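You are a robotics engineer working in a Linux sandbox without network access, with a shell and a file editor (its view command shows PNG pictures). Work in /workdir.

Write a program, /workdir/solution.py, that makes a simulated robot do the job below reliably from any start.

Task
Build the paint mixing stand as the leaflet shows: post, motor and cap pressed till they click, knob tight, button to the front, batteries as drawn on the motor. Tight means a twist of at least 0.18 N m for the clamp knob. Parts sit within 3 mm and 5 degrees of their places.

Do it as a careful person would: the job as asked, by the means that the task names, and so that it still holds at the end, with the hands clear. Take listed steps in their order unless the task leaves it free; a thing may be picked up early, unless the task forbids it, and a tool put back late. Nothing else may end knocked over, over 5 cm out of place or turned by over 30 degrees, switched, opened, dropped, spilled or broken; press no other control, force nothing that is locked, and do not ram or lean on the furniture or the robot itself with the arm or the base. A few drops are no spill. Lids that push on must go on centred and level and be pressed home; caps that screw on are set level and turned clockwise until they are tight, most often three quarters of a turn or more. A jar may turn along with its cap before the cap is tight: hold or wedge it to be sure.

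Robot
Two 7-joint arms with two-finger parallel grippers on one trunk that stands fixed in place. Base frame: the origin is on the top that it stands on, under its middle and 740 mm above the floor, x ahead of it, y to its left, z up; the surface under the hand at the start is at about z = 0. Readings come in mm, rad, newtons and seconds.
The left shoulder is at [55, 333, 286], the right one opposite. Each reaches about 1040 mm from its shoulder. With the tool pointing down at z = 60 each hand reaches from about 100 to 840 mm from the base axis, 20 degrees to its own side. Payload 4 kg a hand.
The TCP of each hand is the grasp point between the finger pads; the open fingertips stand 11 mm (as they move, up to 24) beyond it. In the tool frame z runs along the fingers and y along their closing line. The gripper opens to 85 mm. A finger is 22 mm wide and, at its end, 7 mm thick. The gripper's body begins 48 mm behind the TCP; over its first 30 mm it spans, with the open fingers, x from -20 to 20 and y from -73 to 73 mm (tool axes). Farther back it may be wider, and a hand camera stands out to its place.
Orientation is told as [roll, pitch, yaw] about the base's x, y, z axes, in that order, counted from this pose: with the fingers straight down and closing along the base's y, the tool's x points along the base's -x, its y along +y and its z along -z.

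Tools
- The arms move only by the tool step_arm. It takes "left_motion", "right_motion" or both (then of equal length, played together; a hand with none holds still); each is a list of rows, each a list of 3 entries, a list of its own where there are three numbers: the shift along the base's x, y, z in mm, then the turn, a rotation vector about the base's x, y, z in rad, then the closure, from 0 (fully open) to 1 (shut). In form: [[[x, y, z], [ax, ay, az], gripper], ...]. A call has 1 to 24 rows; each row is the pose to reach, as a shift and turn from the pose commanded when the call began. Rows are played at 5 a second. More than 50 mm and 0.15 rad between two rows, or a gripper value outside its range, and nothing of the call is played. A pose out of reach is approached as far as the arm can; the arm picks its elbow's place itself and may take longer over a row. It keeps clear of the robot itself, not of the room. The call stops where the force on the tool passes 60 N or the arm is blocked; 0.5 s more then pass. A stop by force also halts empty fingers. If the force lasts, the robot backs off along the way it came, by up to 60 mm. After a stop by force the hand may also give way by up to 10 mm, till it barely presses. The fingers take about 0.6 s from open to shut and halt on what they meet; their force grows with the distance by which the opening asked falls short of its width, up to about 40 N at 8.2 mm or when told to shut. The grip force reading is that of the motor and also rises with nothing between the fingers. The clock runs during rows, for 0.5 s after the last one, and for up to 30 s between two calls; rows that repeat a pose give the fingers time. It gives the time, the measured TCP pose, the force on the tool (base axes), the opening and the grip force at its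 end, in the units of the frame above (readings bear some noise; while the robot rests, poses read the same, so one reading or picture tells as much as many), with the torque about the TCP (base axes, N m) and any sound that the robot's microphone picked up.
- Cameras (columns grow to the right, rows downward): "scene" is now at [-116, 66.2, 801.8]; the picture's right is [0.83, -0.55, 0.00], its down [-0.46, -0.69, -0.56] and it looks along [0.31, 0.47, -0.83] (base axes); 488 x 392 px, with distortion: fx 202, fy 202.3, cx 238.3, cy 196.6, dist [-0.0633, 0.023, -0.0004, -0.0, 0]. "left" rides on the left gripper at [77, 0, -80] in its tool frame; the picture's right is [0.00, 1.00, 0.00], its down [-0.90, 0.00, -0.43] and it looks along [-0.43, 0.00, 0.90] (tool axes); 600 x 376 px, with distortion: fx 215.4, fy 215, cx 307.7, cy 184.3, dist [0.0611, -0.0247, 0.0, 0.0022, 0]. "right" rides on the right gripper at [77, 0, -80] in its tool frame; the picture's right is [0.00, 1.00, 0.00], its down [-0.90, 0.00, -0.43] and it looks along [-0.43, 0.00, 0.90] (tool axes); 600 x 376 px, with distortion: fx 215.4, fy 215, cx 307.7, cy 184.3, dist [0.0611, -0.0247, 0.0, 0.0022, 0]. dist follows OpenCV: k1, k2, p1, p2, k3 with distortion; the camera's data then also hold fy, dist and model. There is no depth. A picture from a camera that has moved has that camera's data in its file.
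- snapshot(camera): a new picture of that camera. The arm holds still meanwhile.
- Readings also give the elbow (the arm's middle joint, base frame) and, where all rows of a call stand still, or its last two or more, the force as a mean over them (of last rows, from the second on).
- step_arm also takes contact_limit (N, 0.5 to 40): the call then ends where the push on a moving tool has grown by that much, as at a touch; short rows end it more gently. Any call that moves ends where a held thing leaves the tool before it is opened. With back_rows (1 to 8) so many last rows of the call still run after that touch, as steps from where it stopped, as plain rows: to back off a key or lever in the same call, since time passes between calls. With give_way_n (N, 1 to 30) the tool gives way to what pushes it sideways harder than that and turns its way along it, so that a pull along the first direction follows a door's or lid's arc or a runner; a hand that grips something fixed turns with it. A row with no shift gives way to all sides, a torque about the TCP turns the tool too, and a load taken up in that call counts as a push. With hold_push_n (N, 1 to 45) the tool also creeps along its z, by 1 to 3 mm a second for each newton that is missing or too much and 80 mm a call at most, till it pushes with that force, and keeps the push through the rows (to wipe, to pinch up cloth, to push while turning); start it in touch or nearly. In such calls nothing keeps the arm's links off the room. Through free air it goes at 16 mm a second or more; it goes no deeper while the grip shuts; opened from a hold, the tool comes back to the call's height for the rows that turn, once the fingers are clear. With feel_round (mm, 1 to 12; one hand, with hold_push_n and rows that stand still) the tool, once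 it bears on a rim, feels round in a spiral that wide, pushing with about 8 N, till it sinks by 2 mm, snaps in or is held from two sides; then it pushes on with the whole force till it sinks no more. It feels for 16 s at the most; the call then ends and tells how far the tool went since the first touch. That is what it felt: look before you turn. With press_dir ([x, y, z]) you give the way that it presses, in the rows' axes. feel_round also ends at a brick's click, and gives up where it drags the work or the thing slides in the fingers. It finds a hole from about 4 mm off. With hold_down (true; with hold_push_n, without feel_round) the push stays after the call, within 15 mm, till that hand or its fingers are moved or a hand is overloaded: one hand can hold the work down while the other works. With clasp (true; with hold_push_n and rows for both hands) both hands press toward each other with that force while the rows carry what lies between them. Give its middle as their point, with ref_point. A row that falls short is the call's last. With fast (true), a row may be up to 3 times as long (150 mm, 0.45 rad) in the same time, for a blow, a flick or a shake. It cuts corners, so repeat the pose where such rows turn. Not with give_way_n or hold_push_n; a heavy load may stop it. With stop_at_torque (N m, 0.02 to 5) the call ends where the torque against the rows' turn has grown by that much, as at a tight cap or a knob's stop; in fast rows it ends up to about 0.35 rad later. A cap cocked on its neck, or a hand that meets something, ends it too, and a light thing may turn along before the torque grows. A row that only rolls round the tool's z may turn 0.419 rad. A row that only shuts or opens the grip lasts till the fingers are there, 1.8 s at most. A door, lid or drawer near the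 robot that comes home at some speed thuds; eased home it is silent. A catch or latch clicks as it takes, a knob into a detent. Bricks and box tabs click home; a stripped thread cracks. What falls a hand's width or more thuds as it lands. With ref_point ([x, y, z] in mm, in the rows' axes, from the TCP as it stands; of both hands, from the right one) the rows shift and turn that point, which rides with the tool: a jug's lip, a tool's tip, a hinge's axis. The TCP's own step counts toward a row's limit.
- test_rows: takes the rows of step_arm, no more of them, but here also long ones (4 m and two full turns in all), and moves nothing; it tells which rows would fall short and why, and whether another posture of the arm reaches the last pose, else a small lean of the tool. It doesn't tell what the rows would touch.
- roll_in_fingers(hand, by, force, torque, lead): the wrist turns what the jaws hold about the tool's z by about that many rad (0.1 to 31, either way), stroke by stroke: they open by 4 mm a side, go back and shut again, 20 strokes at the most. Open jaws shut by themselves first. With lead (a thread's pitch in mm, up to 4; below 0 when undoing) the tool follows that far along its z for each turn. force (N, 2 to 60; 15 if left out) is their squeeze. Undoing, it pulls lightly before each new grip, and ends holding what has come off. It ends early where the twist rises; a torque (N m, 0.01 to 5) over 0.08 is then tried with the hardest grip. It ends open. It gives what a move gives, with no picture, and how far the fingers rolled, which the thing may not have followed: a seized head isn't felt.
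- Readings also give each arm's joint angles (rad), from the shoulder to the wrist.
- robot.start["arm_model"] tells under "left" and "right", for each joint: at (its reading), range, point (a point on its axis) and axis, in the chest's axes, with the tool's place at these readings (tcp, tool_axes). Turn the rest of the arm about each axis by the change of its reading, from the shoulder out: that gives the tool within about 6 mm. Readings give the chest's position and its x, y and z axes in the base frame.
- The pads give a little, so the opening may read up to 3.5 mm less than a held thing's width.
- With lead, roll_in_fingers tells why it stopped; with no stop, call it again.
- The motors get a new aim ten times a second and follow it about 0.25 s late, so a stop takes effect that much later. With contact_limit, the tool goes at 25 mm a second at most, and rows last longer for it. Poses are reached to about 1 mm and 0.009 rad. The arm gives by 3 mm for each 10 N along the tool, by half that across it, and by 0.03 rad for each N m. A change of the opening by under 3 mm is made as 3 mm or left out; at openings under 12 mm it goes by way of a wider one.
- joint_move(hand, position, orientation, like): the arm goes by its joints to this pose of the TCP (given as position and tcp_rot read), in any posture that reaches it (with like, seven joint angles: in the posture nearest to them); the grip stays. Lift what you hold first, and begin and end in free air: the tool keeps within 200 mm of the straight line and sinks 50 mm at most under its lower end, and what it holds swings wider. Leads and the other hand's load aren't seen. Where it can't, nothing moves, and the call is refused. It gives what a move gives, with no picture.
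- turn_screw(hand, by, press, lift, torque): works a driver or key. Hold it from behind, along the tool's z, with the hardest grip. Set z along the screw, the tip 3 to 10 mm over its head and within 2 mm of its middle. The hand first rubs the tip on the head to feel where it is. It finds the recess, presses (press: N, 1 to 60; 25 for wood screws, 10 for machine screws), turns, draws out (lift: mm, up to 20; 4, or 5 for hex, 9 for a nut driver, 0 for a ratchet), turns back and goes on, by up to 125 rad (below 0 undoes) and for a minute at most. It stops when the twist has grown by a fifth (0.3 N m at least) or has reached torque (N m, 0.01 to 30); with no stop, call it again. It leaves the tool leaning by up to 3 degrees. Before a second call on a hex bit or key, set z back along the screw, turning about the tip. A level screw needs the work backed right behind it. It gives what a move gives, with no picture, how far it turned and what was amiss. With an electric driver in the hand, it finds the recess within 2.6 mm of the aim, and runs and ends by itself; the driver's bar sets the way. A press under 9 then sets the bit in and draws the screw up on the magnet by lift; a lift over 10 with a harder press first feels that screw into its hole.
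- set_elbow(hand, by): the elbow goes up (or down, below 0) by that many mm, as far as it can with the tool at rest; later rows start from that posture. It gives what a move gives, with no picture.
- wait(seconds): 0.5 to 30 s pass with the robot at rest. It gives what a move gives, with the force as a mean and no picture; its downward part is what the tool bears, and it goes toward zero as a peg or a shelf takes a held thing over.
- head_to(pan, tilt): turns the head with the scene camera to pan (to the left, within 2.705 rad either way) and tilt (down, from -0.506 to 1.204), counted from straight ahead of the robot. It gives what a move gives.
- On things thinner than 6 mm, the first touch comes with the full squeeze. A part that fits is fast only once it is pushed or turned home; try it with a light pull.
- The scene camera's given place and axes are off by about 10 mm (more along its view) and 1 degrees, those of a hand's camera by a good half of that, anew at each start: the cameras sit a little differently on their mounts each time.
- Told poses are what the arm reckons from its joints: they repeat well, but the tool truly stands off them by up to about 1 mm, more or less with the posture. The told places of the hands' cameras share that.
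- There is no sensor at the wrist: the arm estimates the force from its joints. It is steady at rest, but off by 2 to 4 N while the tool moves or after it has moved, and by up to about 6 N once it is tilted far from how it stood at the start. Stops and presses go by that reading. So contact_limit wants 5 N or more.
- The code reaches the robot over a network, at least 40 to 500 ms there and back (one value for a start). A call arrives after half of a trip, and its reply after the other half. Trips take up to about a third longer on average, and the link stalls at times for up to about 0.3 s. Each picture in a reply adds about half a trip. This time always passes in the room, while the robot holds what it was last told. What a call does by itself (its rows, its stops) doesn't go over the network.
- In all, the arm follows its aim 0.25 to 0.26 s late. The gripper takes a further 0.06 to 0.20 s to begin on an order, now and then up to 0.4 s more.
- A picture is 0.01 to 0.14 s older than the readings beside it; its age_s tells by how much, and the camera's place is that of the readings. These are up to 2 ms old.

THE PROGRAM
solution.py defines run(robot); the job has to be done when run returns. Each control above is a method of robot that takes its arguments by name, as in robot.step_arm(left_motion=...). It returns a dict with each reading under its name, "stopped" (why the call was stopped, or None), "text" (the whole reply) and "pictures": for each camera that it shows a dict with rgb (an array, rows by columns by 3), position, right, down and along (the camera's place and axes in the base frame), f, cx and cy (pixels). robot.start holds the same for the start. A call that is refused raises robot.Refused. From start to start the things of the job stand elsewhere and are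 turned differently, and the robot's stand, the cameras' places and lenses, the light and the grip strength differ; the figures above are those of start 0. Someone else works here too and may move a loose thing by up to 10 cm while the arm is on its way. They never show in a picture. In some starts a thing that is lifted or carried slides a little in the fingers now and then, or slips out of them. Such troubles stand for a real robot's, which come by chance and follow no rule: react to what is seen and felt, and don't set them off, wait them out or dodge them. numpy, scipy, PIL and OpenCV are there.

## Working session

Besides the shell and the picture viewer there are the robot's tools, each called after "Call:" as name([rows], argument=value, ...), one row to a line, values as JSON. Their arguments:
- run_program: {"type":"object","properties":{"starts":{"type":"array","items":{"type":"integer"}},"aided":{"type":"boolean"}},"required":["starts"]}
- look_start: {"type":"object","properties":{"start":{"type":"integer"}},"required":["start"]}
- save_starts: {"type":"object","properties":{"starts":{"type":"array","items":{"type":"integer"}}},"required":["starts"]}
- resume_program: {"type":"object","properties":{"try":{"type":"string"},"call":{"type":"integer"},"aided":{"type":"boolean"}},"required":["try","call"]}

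Start 0 reads:
time: 0.0
left_position: [206.8, 781.2, 277.0]
left_tcp_rot: [0.0, 0.0, 0.0]
left_ft_force: [0.0, 0.0, 0.0]
left_ft_torque: [0.0, 0.0, 0.0]
left_width: 85.2
left_finger_force: 0.0
left_joint angles: [-1.009, 0.429, 0.382, 1.429, -0.161, 1.314, -1.74]
left_elbow: [149.0, 482.8, 668.1]
right_position: [376.2, 3.4, 295.9]
right_tcp_rot: [0.0, 0.0, 0.0]
right_ft_force: [0.0, 0.0, 0.0]
right_ft_torque: [0.0, 0.0, 0.0]
right_width: 85.2
right_finger_force: 0.1
right_joint angles: [0.81, 0.374, 0.0, 1.429, 0.0, 1.34, 2.334]
right_elbow: [169.9, -222.1, 677.9]
chest position: [-0.0, 0.2, 285.8]
chest axes: [[1.0, 0.0, 0.0], [0.0, 1.0, 0.0], [0.0, 0.0, 1.0]]
head pan, tilt: [0.984, 0.976]
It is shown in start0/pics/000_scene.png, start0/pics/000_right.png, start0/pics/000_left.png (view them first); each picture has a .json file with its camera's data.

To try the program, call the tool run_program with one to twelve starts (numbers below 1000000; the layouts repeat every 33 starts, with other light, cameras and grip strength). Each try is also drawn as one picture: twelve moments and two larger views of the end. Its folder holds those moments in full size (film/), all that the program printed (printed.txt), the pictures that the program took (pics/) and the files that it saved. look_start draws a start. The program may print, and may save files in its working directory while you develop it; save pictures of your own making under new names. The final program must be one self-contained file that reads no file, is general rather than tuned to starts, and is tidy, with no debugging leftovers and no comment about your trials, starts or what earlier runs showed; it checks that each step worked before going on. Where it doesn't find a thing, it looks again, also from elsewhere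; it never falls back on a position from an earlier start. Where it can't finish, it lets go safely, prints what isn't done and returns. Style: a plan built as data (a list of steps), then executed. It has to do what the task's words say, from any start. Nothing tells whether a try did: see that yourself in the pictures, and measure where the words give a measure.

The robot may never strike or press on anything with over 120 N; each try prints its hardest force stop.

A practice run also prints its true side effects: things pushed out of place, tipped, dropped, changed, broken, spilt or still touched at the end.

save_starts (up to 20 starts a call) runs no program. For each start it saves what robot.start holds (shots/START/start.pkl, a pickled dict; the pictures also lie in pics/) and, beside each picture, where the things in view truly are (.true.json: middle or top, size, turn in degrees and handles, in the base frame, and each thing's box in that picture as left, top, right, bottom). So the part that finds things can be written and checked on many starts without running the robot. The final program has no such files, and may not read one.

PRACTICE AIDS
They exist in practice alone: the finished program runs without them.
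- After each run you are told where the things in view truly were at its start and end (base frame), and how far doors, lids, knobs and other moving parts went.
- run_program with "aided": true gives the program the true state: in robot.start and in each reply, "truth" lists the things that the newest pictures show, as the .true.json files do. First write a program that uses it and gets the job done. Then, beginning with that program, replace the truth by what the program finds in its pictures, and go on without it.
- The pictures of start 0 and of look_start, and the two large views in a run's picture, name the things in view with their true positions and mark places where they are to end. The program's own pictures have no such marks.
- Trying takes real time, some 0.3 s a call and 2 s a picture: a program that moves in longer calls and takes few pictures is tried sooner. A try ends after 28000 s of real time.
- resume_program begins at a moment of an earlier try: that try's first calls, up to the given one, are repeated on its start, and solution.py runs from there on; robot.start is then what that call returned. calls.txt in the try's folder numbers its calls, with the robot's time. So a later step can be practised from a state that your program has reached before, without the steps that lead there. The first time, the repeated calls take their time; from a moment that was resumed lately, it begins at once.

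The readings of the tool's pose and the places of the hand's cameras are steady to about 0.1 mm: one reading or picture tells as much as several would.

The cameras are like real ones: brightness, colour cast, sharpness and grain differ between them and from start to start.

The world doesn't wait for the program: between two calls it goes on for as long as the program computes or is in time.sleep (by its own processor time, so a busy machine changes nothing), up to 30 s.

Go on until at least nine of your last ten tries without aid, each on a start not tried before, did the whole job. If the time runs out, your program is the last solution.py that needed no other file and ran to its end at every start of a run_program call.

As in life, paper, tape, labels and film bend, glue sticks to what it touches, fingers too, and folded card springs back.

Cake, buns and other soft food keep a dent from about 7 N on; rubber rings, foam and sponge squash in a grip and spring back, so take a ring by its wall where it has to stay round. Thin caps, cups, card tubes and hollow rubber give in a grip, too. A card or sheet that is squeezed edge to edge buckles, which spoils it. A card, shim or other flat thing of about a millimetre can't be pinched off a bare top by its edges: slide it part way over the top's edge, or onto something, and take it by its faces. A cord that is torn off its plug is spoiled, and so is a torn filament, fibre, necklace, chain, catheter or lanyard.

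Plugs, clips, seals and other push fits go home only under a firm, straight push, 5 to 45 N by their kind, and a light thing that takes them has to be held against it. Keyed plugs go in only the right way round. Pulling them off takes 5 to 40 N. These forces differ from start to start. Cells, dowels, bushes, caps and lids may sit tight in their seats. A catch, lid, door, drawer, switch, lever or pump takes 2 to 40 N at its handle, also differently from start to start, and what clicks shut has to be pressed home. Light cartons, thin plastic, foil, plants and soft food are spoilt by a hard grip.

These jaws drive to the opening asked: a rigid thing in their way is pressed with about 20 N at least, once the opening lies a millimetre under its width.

```bash
cd /workdir; ls -laR . | head -50; cat start0/pics/*.json; nproc; free -g; python3 -c "import cv2, scipy, numpy; print(cv2.__version__, scipy.__version__, numpy.__version__)"; pip list 2>/dev/null
```

```text
.:
total 16
drwxr-xr-x  4 agent agent 4096 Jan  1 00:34 .
drwxr-xr-x 22 root  root  4096 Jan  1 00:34 ..
drwxr-xr-x  2 agent agent 4096 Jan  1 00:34 pics
drwxr-xr-x  3 agent agent 4096 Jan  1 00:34 start0

./pics:
total 8
drwxr-xr-x 2 agent agent 4096 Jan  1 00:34 .
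drwxr-xr-x 4 agent agent 4096 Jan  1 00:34 ..

./start0:
total 12
drwxr-xr-x 3 agent agent 4096 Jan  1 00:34 .
drwxr-xr-x 4 agent agent 4096 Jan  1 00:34 ..
drwxr-xr-x 2 agent agent 4096 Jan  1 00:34 pics

./start0/pics:
total 948
drwxr-xr-x 2 agent agent   4096 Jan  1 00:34 .
drwxr-xr-x 3 agent agent   4096 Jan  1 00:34 ..
-rw-r--r-- 1 agent agent    266 Jan  1  1970 000_left.json
-rw-r--r-- 1 agent agent 318903 Jan  1  1970 000_left.png
-rw-r--r-- 1 agent agent    262 Jan  1  1970 000_right.json
-rw-r--r-- 1 agent agent 337332 Jan  1  1970 000_right.png
-rw-r--r-- 1 agent agent    271 Jan  1  1970 000_scene.json
-rw-r--r-- 1 agent agent 287640 Jan  1  1970 000_scene.png
{"position": [130.0, 781.4, 358.0], "right": [0.0023, 1.0, 0.002], "down": [0.9026, -0.0029, 0.4306], "along": [0.4306, 0.0008, -0.9026], "f": 215.4, "cx": 307.7, "cy": 184.3, "fy": 215.0, "dist": [0.0611, -0.0247, 0.0, 0.0022, 0], "model": "radial", "age_s": 0.046}{"position": [299.1, 3.8, 374.7], "right": [0.0017, 1.0, 0.0009], "down": [0.9026, -0.0019, 0.4304], "along": [0.4304, 0.0, -0.9026], "f": 215.4, "cx": 307.7, "cy": 184.3, "fy": 215.0, "dist": [0.0611, -0.0247, 0.0, 0.0022, 0], "model": "radial", "age_s": 0.027}{"position": [-116.0, 66.2, 801.8], "right": [0.8327, -0.5537, 0.0], "down": [-0.4587, -0.6898, -0.5601], "along": [0.3101, 0.4664, -0.8284], "f": 202.0, "cx": 238.3, "cy": 196.6, "fy": 202.3, "dist": [-0.0633, 0.023, -0.0004, -0.0, 0], "model": "radial", "age_s": 0.039}2
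               total        used        free      shared  buff/cache   available
Mem:               3           0           3           0           0           3
Swap:              0           0           0
4.12.0 1.16.1 2.3.5
```

View /workdir/start0/pics/000_scene.png

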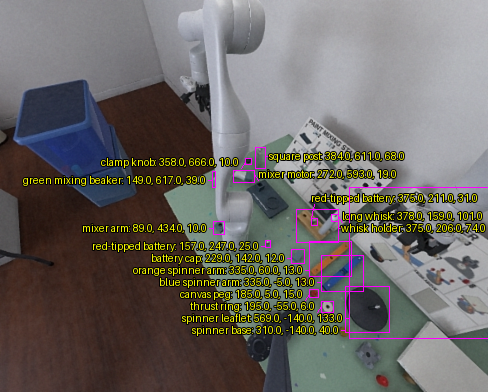

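View /workdir/start0/pics/000_right.png

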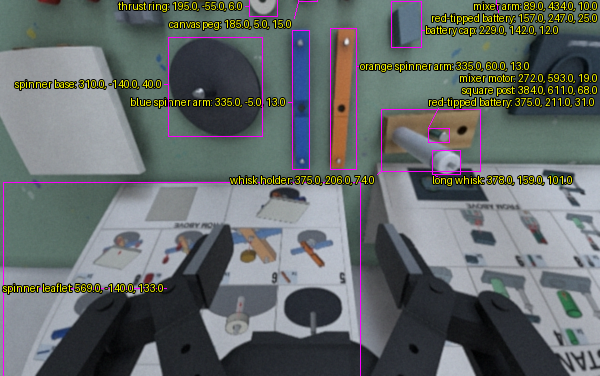

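View /workdir/start0/pics/000_left.png

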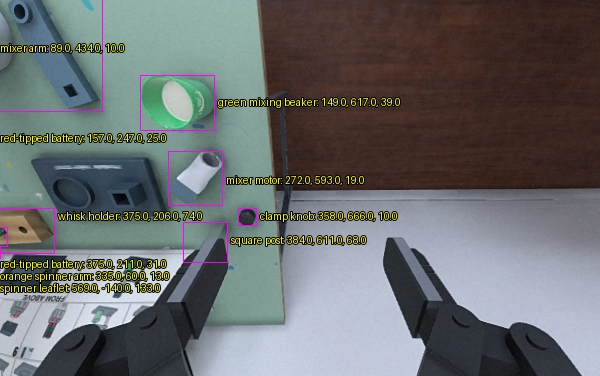

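Call:
save_starts(starts=[0,1,2,3,4,5,6,7,8,9,10,11,12,13,14,15,16,17,18,19])

```text
shots/0: start.pkl, pics/000_scene.true.json, pics/000_right.true.json, pics/000_left.true.json
shots/1: start.pkl, pics/000_scene.true.json, pics/000_right.true.json, pics/000_left.true.json
shots/2: start.pkl, pics/000_scene.true.json, pics/000_right.true.json, pics/000_left.true.json
shots/3: start.pkl, pics/000_scene.true.json, pics/000_right.true.json, pics/000_left.true.json
shots/4: start.pkl, pics/000_scene.true.json, pics/000_right.true.json, pics/000_left.true.json
shots/5: start.pkl, pics/000_scene.true.json, pics/000_right.true.json, pics/000_left.true.json
shots/6: start.pkl, pics/000_scene.true.json, pics/000_right.true.json, pics/000_left.true.json
shots/7: start.pkl, pics/000_scene.true.json, pics/000_right.true.json, pics/000_left.true.json
shots/8: start.pkl, pics/000_scene.true.json, pics/000_right.true.json, pics/000_left.true.json
shots/9: start.pkl, pics/000_scene.true.json, pics/000_right.true.json, pics/000_left.true.json
shots/10: start.pkl, pics/000_scene.true.json, pics/000_right.true.json, pics/000_left.true.json
shots/11: start.pkl, pics/000_scene.true.json, pics/000_right.true.json, pics/000_left.true.json
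shots/12: start.pkl, pics/000_scene.true.json, pics/000_right.true.json, pics/000_left.true.json
shots/13: start.pkl, pics/000_scene.true.json, pics/000_right.true.json, pics/000_left.true.json
shots/14: start.pkl, pics/000_scene.true.json, pics/000_right.true.json, pics/000_left.true.json
shots/15: start.pkl, pics/000_scene.true.json, pics/000_right.true.json, pics/000_left.true.json
shots/16: start.pkl, pics/000_scene.true.json, pics/000_right.true.json, pics/000_left.true.json
shots/17: start.pkl, pics/000_scene.true.json, pics/000_right.true.json, pics/000_left.true.json
shots/18: start.pkl, pics/000_scene.true.json, pics/000_right.true.json, pics/000_left.true.json
shots/19: start.pkl, pics/000_scene.true.json, pics/000_right.true.json, pics/000_left.true.json
```

```bash
cd /workdir; ls shots/0 shots/0/pics; for f in shots/0/pics/*.true.json; do echo $f; cat $f; echo; done; python3 -c "
import pickle
d=pickle.load(open('shots/0/start.pkl','rb'))
for k,v in d.items():
    if k=='pictures':
        for c,p in v.items(): print(c,{a:(b if a!='rgb' else b.shape) for a,b in p.items()})
    else: print(k,repr(v))
"
```

```text
shots/0:
pics
start.pkl

shots/0/pics:
000_left.json
000_left.png
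000_left.true.json
000_right.json
000_right.png
000_right.true.json
000_scene.json
000_scene.png
000_scene.true.json
shots/0/pics/000_left.true.json
{"time_s": 0.0, "things": [{"name": "green mixing beaker", "centre": [149.0, 617.0, 39.0], "size": [59.0, 58.0, 78.0], "yaw": 14.0, "tilt": 0, "foot_top_z": [0.0, 78.0], "box": [140, 75, 214, 130]}, {"name": "mixer arm", "centre": [89.0, 434.0, 10.0], "size": [141.0, 42.0, 20.0], "yaw": -165.0, "tilt": 0, "foot_top_z": [0.0, 20.0], "box": [-6, -19, 102, 111]}, {"name": "long whisk", "centre": [378.0, 159.0, 101.0], "size": [23.0, 23.0, 142.0], "yaw": -86.0, "tilt": 0, "foot_top_z": [30.0, 172.0]}, {"name": "red-tipped battery", "centre": [157.0, 247.0, 25.0], "size": [14.0, 14.0, 50.0], "yaw": -3.0, "tilt": 0, "foot_top_z": [0.0, 50.0], "box": [-31, 104, -24, 115]}, {"name": "red-tipped battery", "centre": [375.0, 211.0, 31.0], "size": [14.0, 14.0, 50.0], "yaw": -86.0, "tilt": 180, "foot_top_z": [6.0, 56.0], "box": [-19, 227, 7, 246]}, {"name": "square post", "centre": [384.0, 611.0, 68.0], "size": [32.0, 32.0, 136.0], "yaw": -93.0, "tilt": 0, "foot_top_z": [0.0, 136.0], "box": [183, 222, 227, 262]}, {"name": "clamp knob", "centre": [358.0, 666.0, 10.0], "size": [30.0, 30.0, 19.0], "yaw": -85.0, "tilt": 0, "foot_top_z": [0.0, 19.0], "box": [238, 208, 256, 225]}, {"name": "mixer motor", "centre": [272.0, 593.0, 19.0], "size": [42.0, 38.0, 102.0], "yaw": 44.0, "tilt": 99, "foot_top_z": [-8.0, 45.0], "box": [168, 151, 222, 205]}, {"name": "battery cap", "centre": [229.0, 142.0, 12.0], "size": [42.0, 26.0, 24.0], "yaw": -164.0, "tilt": 0, "foot_top_z": [0.0, 25.0]}, {"name": "blue spinner arm", "centre": [335.0, -5.0, 13.0], "size": [208.0, 24.0, 26.0], "yaw": 0.0, "tilt": 0, "foot_top_z": [0.0, 26.0]}, {"name": "orange spinner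 arm", "centre": [335.0, 60.0, 13.0], "size": [208.0, 24.0, 26.0], "yaw": 0.0, "tilt": 0, "foot_top_z": [0.0, 26.0], "box": [-32, 244, -23, 253]}, {"name": "spinner leaflet", "centre": [569.0, -140.0, 133.0], "size": [420.0, 193.0, 265.0], "yaw": -90.0, "tilt": 0, "foot_top_z": [0.0, 265.0], "box": [-31, 259, -11, 293]}, {"name": "spinner base", "centre": [310.0, -140.0, 40.0], "size": [140.0, 140.0, 81.0], "yaw": -90.0, "tilt": 0, "foot_top_z": [0.0, 81.0]}, {"name": "whisk holder", "centre": [375.0, 206.0, 74.0], "size": [140.0, 60.0, 148.0], "yaw": -86.0, "tilt": 0, "foot_top_z": [0.0, 148.0], "box": [-34, 208, 54, 253]}, {"name": "canvas peg", "centre": [185.0, 5.0, 15.0], "size": [24.0, 24.0, 29.0], "yaw": -90.0, "tilt": 0, "foot_top_z": [0.0, 29.0]}, {"name": "thrust ring", "centre": [195.0, -55.0, 6.0], "size": [36.0, 34.0, 12.0], "yaw": -90.0, "tilt": 0, "foot_top_z": [0.0, 12.0]}]}
shots/0/pics/000_right.true.json
{"time_s": 0.0, "things": [{"name": "green mixing beaker", "centre": [149.0, 617.0, 39.0], "size": [59.0, 58.0, 78.0], "yaw": 14.0, "tilt": 0, "foot_top_z": [0.0, 78.0]}, {"name": "mixer arm", "centre": [89.0, 434.0, 10.0], "size": [141.0, 42.0, 20.0], "yaw": -165.0, "tilt": 0, "foot_top_z": [0.0, 20.0], "box": [609, -24, 620, -14]}, {"name": "long whisk", "centre": [378.0, 159.0, 101.0], "size": [23.0, 23.0, 142.0], "yaw": -86.0, "tilt": 0, "foot_top_z": [30.0, 172.0], "box": [432, 150, 460, 174]}, {"name": "red-tipped battery", "centre": [157.0, 247.0, 25.0], "size": [14.0, 14.0, 50.0], "yaw": -3.0, "tilt": 0, "foot_top_z": [0.0, 50.0], "box": [489, -42, 508, -33]}, {"name": "red-tipped battery", "centre": [375.0, 211.0, 31.0], "size": [14.0, 14.0, 50.0], "yaw": -86.0, "tilt": 180, "foot_top_z": [6.0, 56.0], "box": [428, 128, 449, 142]}, {"name": "square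 post", "centre": [384.0, 611.0, 68.0], "size": [32.0, 32.0, 136.0], "yaw": -93.0, "tilt": 0, "foot_top_z": [0.0, 136.0], "box": [642, 129, 656, 144]}, {"name": "clamp knob", "centre": [358.0, 666.0, 10.0], "size": [30.0, 30.0, 19.0], "yaw": -85.0, "tilt": 0, "foot_top_z": [0.0, 19.0]}, {"name": "mixer motor", "centre": [272.0, 593.0, 19.0], "size": [42.0, 38.0, 102.0], "yaw": 44.0, "tilt": 99, "foot_top_z": [-8.0, 45.0], "box": [646, 83, 653, 99]}, {"name": "battery cap", "centre": [229.0, 142.0, 12.0], "size": [42.0, 26.0, 24.0], "yaw": -164.0, "tilt": 0, "foot_top_z": [0.0, 25.0], "box": [391, 1, 421, 47]}, {"name": "blue spinner arm", "centre": [335.0, -5.0, 13.0], "size": [208.0, 24.0, 26.0], "yaw": 0.0, "tilt": 0, "foot_top_z": [0.0, 26.0], "box": [292, 30, 309, 169]}, {"name": "orange spinner arm", "centre": [335.0, 60.0, 13.0], "size": [208.0, 24.0, 26.0], "yaw": 0.0, "tilt": 0, "foot_top_z": [0.0, 26.0], "box": [330, 28, 356, 169]}, {"name": "spinner leaflet", "centre": [569.0, -140.0, 133.0], "size": [420.0, 193.0, 265.0], "yaw": -90.0, "tilt": 0, "foot_top_z": [0.0, 265.0], "box": [3, 182, 360, 399]}, {"name": "spinner base", "centre": [310.0, -140.0, 40.0], "size": [140.0, 140.0, 81.0], "yaw": -90.0, "tilt": 0, "foot_top_z": [0.0, 81.0], "box": [168, 37, 262, 136]}, {"name": "whisk holder", "centre": [375.0, 206.0, 74.0], "size": [140.0, 60.0, 148.0], "yaw": -86.0, "tilt": 0, "foot_top_z": [0.0, 148.0], "box": [381, 109, 480, 171]}, {"name": "canvas peg", "centre": [185.0, 5.0, 15.0], "size": [24.0, 24.0, 29.0], "yaw": -90.0, "tilt": 0, "foot_top_z": [0.0, 29.0], "box": [298, -29, 317, 1]}, {"name": "thrust ring", "centre": [195.0, -55.0, 6.0], "size": [36.0, 34.0, 12.0], "yaw": -90.0, "tilt": 0, "foot_top_z": [0.0, 12.0], "box": [249, -22, 277, 16]}]}
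shots/0/pics/000_scene.true.json
{"time_s": 0.0, "things": [{"name": "green mixing beaker", "centre": [149.0, 617.0, 39.0], "size": [59.0, 58.0, 78.0], "yaw": 14.0, "tilt": 0, "foot_top_z": [0.0, 78.0], "box": [212, 171, 215, 187]}, {"name": "mixer arm", "centre": [89.0, 434.0, 10.0], "size": [141.0, 42.0, 20.0], "yaw": -165.0, "tilt": 0, "foot_top_z": [0.0, 20.0], "box": [213, 221, 224, 234]}, {"name": "long whisk", "centre": [378.0, 159.0, 101.0], "size": [23.0, 23.0, 142.0], "yaw": -86.0, "tilt": 0, "foot_top_z": [30.0, 172.0], "box": [331, 214, 338, 221]}, {"name": "red-tipped battery", "centre": [157.0, 247.0, 25.0], "size": [14.0, 14.0, 50.0], "yaw": -3.0, "tilt": 0, "foot_top_z": [0.0, 50.0], "box": [265, 240, 270, 247]}, {"name": "red-tipped battery", "centre": [375.0, 211.0, 31.0], "size": [14.0, 14.0, 50.0], "yaw": -86.0, "tilt": 180, "foot_top_z": [6.0, 56.0], "box": [311, 218, 317, 225]}, {"name": "square post", "centre": [384.0, 611.0, 68.0], "size": [32.0, 32.0, 136.0], "yaw": -93.0, "tilt": 0, "foot_top_z": [0.0, 136.0], "box": [255, 147, 265, 168]}, {"name": "clamp knob", "centre": [358.0, 666.0, 10.0], "size": [30.0, 30.0, 19.0], "yaw": -85.0, "tilt": 0, "foot_top_z": [0.0, 19.0], "box": [245, 158, 251, 164]}, {"name": "mixer motor", "centre": [272.0, 593.0, 19.0], "size": [42.0, 38.0, 102.0], "yaw": 44.0, "tilt": 99, "foot_top_z": [-8.0, 45.0], "box": [233, 170, 254, 182]}, {"name": "battery cap", "centre": [229.0, 142.0, 12.0], "size": [42.0, 26.0, 24.0], "yaw": -164.0, "tilt": 0, "foot_top_z": [0.0, 25.0], "box": [291, 249, 304, 263]}, {"name": "blue spinner arm", "centre": [335.0, -5.0, 13.0], "size": [208.0, 24.0, 26.0], "yaw": 0.0, "tilt": 0, "foot_top_z": [0.0, 26.0], "box": [321, 255, 363, 291]}, {"name": "orange spinner arm", "centre": [335.0, 60.0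, 13.0], "size": [208.0, 24.0, 26.0], "yaw": 0.0, "tilt": 0, "foot_top_z": [0.0, 26.0], "box": [309, 241, 351, 276]}, {"name": "spinner leaflet", "centre": [569.0, -140.0, 133.0], "size": [420.0, 193.0, 265.0], "yaw": -90.0, "tilt": 0, "foot_top_z": [0.0, 265.0], "box": [349, 187, 493, 338]}, {"name": "spinner base", "centre": [310.0, -140.0, 40.0], "size": [140.0, 140.0, 81.0], "yaw": -90.0, "tilt": 0, "foot_top_z": [0.0, 81.0], "box": [345, 286, 389, 332]}, {"name": "whisk holder", "centre": [375.0, 206.0, 74.0], "size": [140.0, 60.0, 148.0], "yaw": -86.0, "tilt": 0, "foot_top_z": [0.0, 148.0], "box": [296, 209, 338, 242]}, {"name": "canvas peg", "centre": [185.0, 5.0, 15.0], "size": [24.0, 24.0, 29.0], "yaw": -90.0, "tilt": 0, "foot_top_z": [0.0, 29.0], "box": [309, 289, 318, 297]}, {"name": "thrust ring", "centre": [195.0, -55.0, 6.0], "size": [36.0, 34.0, 12.0], "yaw": -90.0, "tilt": 0, "foot_top_z": [0.0, 12.0], "box": [321, 301, 333, 312]}]}
stopped None
text 'time: 0.0\nleft_position: [206.8, 781.2, 277.0]\nleft_tcp_rot: [0.0, 0.0, 0.0]\nleft_ft_force: [0.0, 0.0, 0.0]\nleft_ft_torque: [0.0, 0.0, 0.0]\nleft_width: 85.2\nleft_finger_force: 0.0\nleft_joint angles: [-1.009, 0.429, 0.382, 1.429, -0.161, 1.314, -1.74]\nleft_elbow: [149.0, 482.8, 668.1]\nright_position: [376.2, 3.4, 295.9]\nright_tcp_rot: [0.0, 0.0, 0.0]\nright_ft_force: [0.0, 0.0, 0.0]\nright_ft_torque: [0.0, 0.0, 0.0]\nright_width: 85.2\nright_finger_force: 0.1\nright_joint angles: [0.81, 0.374, 0.0, 1.429, 0.0, 1.34, 2.334]\nright_elbow: [169.9, -222.1, 677.9]\nchest position: [-0.0, 0.2, 285.8]\nchest axes: [[1.0, 0.0, 0.0], [0.0, 1.0, 0.0], [0.0, 0.0, 1.0]]\nhead pan, tilt: [0.984, 0.976]'
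time 0.0
left_position [206.8, 781.2, 277.0]
left_tcp_rot [0.0, 0.0, 0.0]
left_ft_force [0.0, 0.0, 0.0]
left_ft_torque [0.0, 0.0, 0.0]
left_width 85.2
left_finger_force 0.0
left_joint angles [-1.009, 0.429, 0.382, 1.429, -0.161, 1.314, -1.74]
left_elbow [149.0, 482.8, 668.1]
right_position [376.2, 3.4, 295.9]
right_tcp_rot [0.0, 0.0, 0.0]
right_ft_force [0.0, 0.0, 0.0]
right_ft_torque [0.0, 0.0, 0.0]
right_width 85.2
right_finger_force 0.1
right_joint angles [0.81, 0.374, 0.0, 1.429, 0.0, 1.34, 2.334]
right_elbow [169.9, -222.1, 677.9]
chest position [-0.0, 0.2, 285.8]
chest axes [[1.0, 0.0, 0.0], [0.0, 1.0, 0.0], [0.0, 0.0, 1.0]]
head pan, tilt [0.984, 0.976]
scene {'position': array([-116. ,   66.2,  801.8]), 'right': array([ 0.8327, -0.5537,  0.    ]), 'down': array([-0.4587, -0.6898, -0.5601]), 'along': array([ 0.3101,  0.4664, -0.8284]), 'f': 202.0, 'cx': 238.3, 'cy': 196.6, 'fy': 202.3, 'dist': array([-0.0633,  0.023 , -0.0004, -0.    ,  0.    ]), 'model': 'radial', 'age_s': 0.039, 'rgb': (392, 488, 3)}
right {'position': array([299.1,   3.8, 374.7]), 'right': array([1.7e-03, 1.0e+00, 9.0e-04]), 'down': array([ 0.9026, -0.0019,  0.4304]), 'along': array([ 0.4304,  0.    , -0.9026]), 'f': 215.4, 'cx': 307.7, 'cy': 184.3, 'fy': 215.0, 'dist': array([ 0.0611, -0.0247,  0.    ,  0.0022,  0.    ]), 'model': 'radial', 'age_s': 0.027, 'rgb': (376, 600, 3)}
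left {'position': array([130. , 781.4, 358. ]), 'right': array([0.0023, 1.    , 0.002 ]), 'down': array([ 0.9026, -0.0029,  0.4306]), 'along': array([ 4.306e-01,  8.000e-04, -9.026e-01]), 'f': 215.4, 'cx': 307.7, 'cy': 184.3, 'fy': 215.0, 'dist': array([ 0.0611, -0.0247,  0.    ,  0.0022,  0.    ]), 'model': 'radial', 'age_s': 0.046, 'rgb': (376, 600, 3)}
arm_model {'left': {'at': [-1.00967, 0.42865, 0.38258, 1.4303, -0.16092, 1.31371, -1.73957], 'range': [[-3.05433, 3.05433], [-2.19911, 2.19911], [-3.05433, 3.05433], [0.03491, 2.53073], [-3.05433, 3.05433], [-2.04204, 2.04204], [-3.05433, 3.05433]], 'point': [[60.0, 330.0, -128.3], [55.4, 332.9, 0.0], [96.6, 410.3, 191.4], [149.3, 483.0, 381.7], [189.3, 680.4, 327.7], [206.7, 781.3, 300.8], [206.9, 781.3, 133.3]], 'axis': [[0.0, 0.0, -1.0], [-0.8466, 0.5322, 0.0], [0.2212, 0.3519, 0.9096], [-0.9661, 0.2062, 0.1552], [0.1626, 0.9533, -0.2544], [-0.9858, 0.1682, 0.0001], [-0.0001, 0.0, -1.0]], 'slides': [False, False, False, False, False, False, False], 'tcp': [206.8, 781.3, -8.7], 'tool_axes': [[-1.0, 0.0002, 0.0001], [0.0002, 1.0, 0.0], [-0.0001, 0.0, -1.0]]}, 'right': {'at': [0.80948, 0.37402, 0.0007, 1.42855, 0.0, 1.33989, 2.33351], 'range': [[-3.05433, 3.05433], [-2.19911, 2.19911], [-3.05433, 3.05433], [0.03491, 2.53073], [-3.05433, 3.05433], [-2.04204, 2.04204], [-3.05433, 3.05433]], 'point': [[60.0, -330.0, -128.3], [63.9, -333.7, 0.0], [121.5, -282.5, 195.9], [169.9, -222.4, 391.7], [305.4, -71.3, 343.8], [376.4, 3.4, 319.5], [376.2, 3.4, 152.0]], 'axis': [[0.0, 0.0, 1.0], [-0.7239, 0.6899, 0.0], [-0.252, -0.2644, -0.9309], [-0.7234, 0.6904, -0.0003], [-0.672, -0.7041, 0.2297], [-0.7234, 0.6904, -0.0002], [0.0005, 0.0008, 1.0]], 'slides': [False, False, False, False, False, False, False], 'tcp': [376.2, 3.3, 10.0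], 'tool_axes': [[-1.0, -0.0006, 0.0005], [-0.0006, 1.0, -0.0008], [-0.0005, -0.0008, -1.0]]}}
```

Call:
save_starts(starts=[20,21,22,23,24,25,26,27,28,29,30,31,32])

```text
shots/20: start.pkl, pics/000_scene.true.json, pics/000_right.true.json, pics/000_left.true.json
shots/21: start.pkl, pics/000_scene.true.json, pics/000_right.true.json, pics/000_left.true.json
shots/22: start.pkl, pics/000_scene.true.json, pics/000_right.true.json, pics/000_left.true.json
shots/23: start.pkl, pics/000_scene.true.json, pics/000_right.true.json, pics/000_left.true.json
shots/24: start.pkl, pics/000_scene.true.json, pics/000_right.true.json, pics/000_left.true.json
shots/25: start.pkl, pics/000_scene.true.json, pics/000_right.true.json, pics/000_left.true.json
shots/26: start.pkl, pics/000_scene.true.json, pics/000_right.true.json, pics/000_left.true.json
shots/27: start.pkl, pics/000_scene.true.json, pics/000_right.true.json, pics/000_left.true.json
shots/28: start.pkl, pics/000_scene.true.json, pics/000_right.true.json, pics/000_left.true.json
shots/29: start.pkl, pics/000_scene.true.json, pics/000_right.true.json, pics/000_left.true.json
shots/30: start.pkl, pics/000_scene.true.json, pics/000_right.true.json, pics/000_left.true.json
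shots/31: start.pkl, pics/000_scene.true.json, pics/000_right.true.json, pics/000_left.true.json
shots/32: start.pkl, pics/000_scene.true.json, pics/000_right.true.json, pics/000_left.true.json
```

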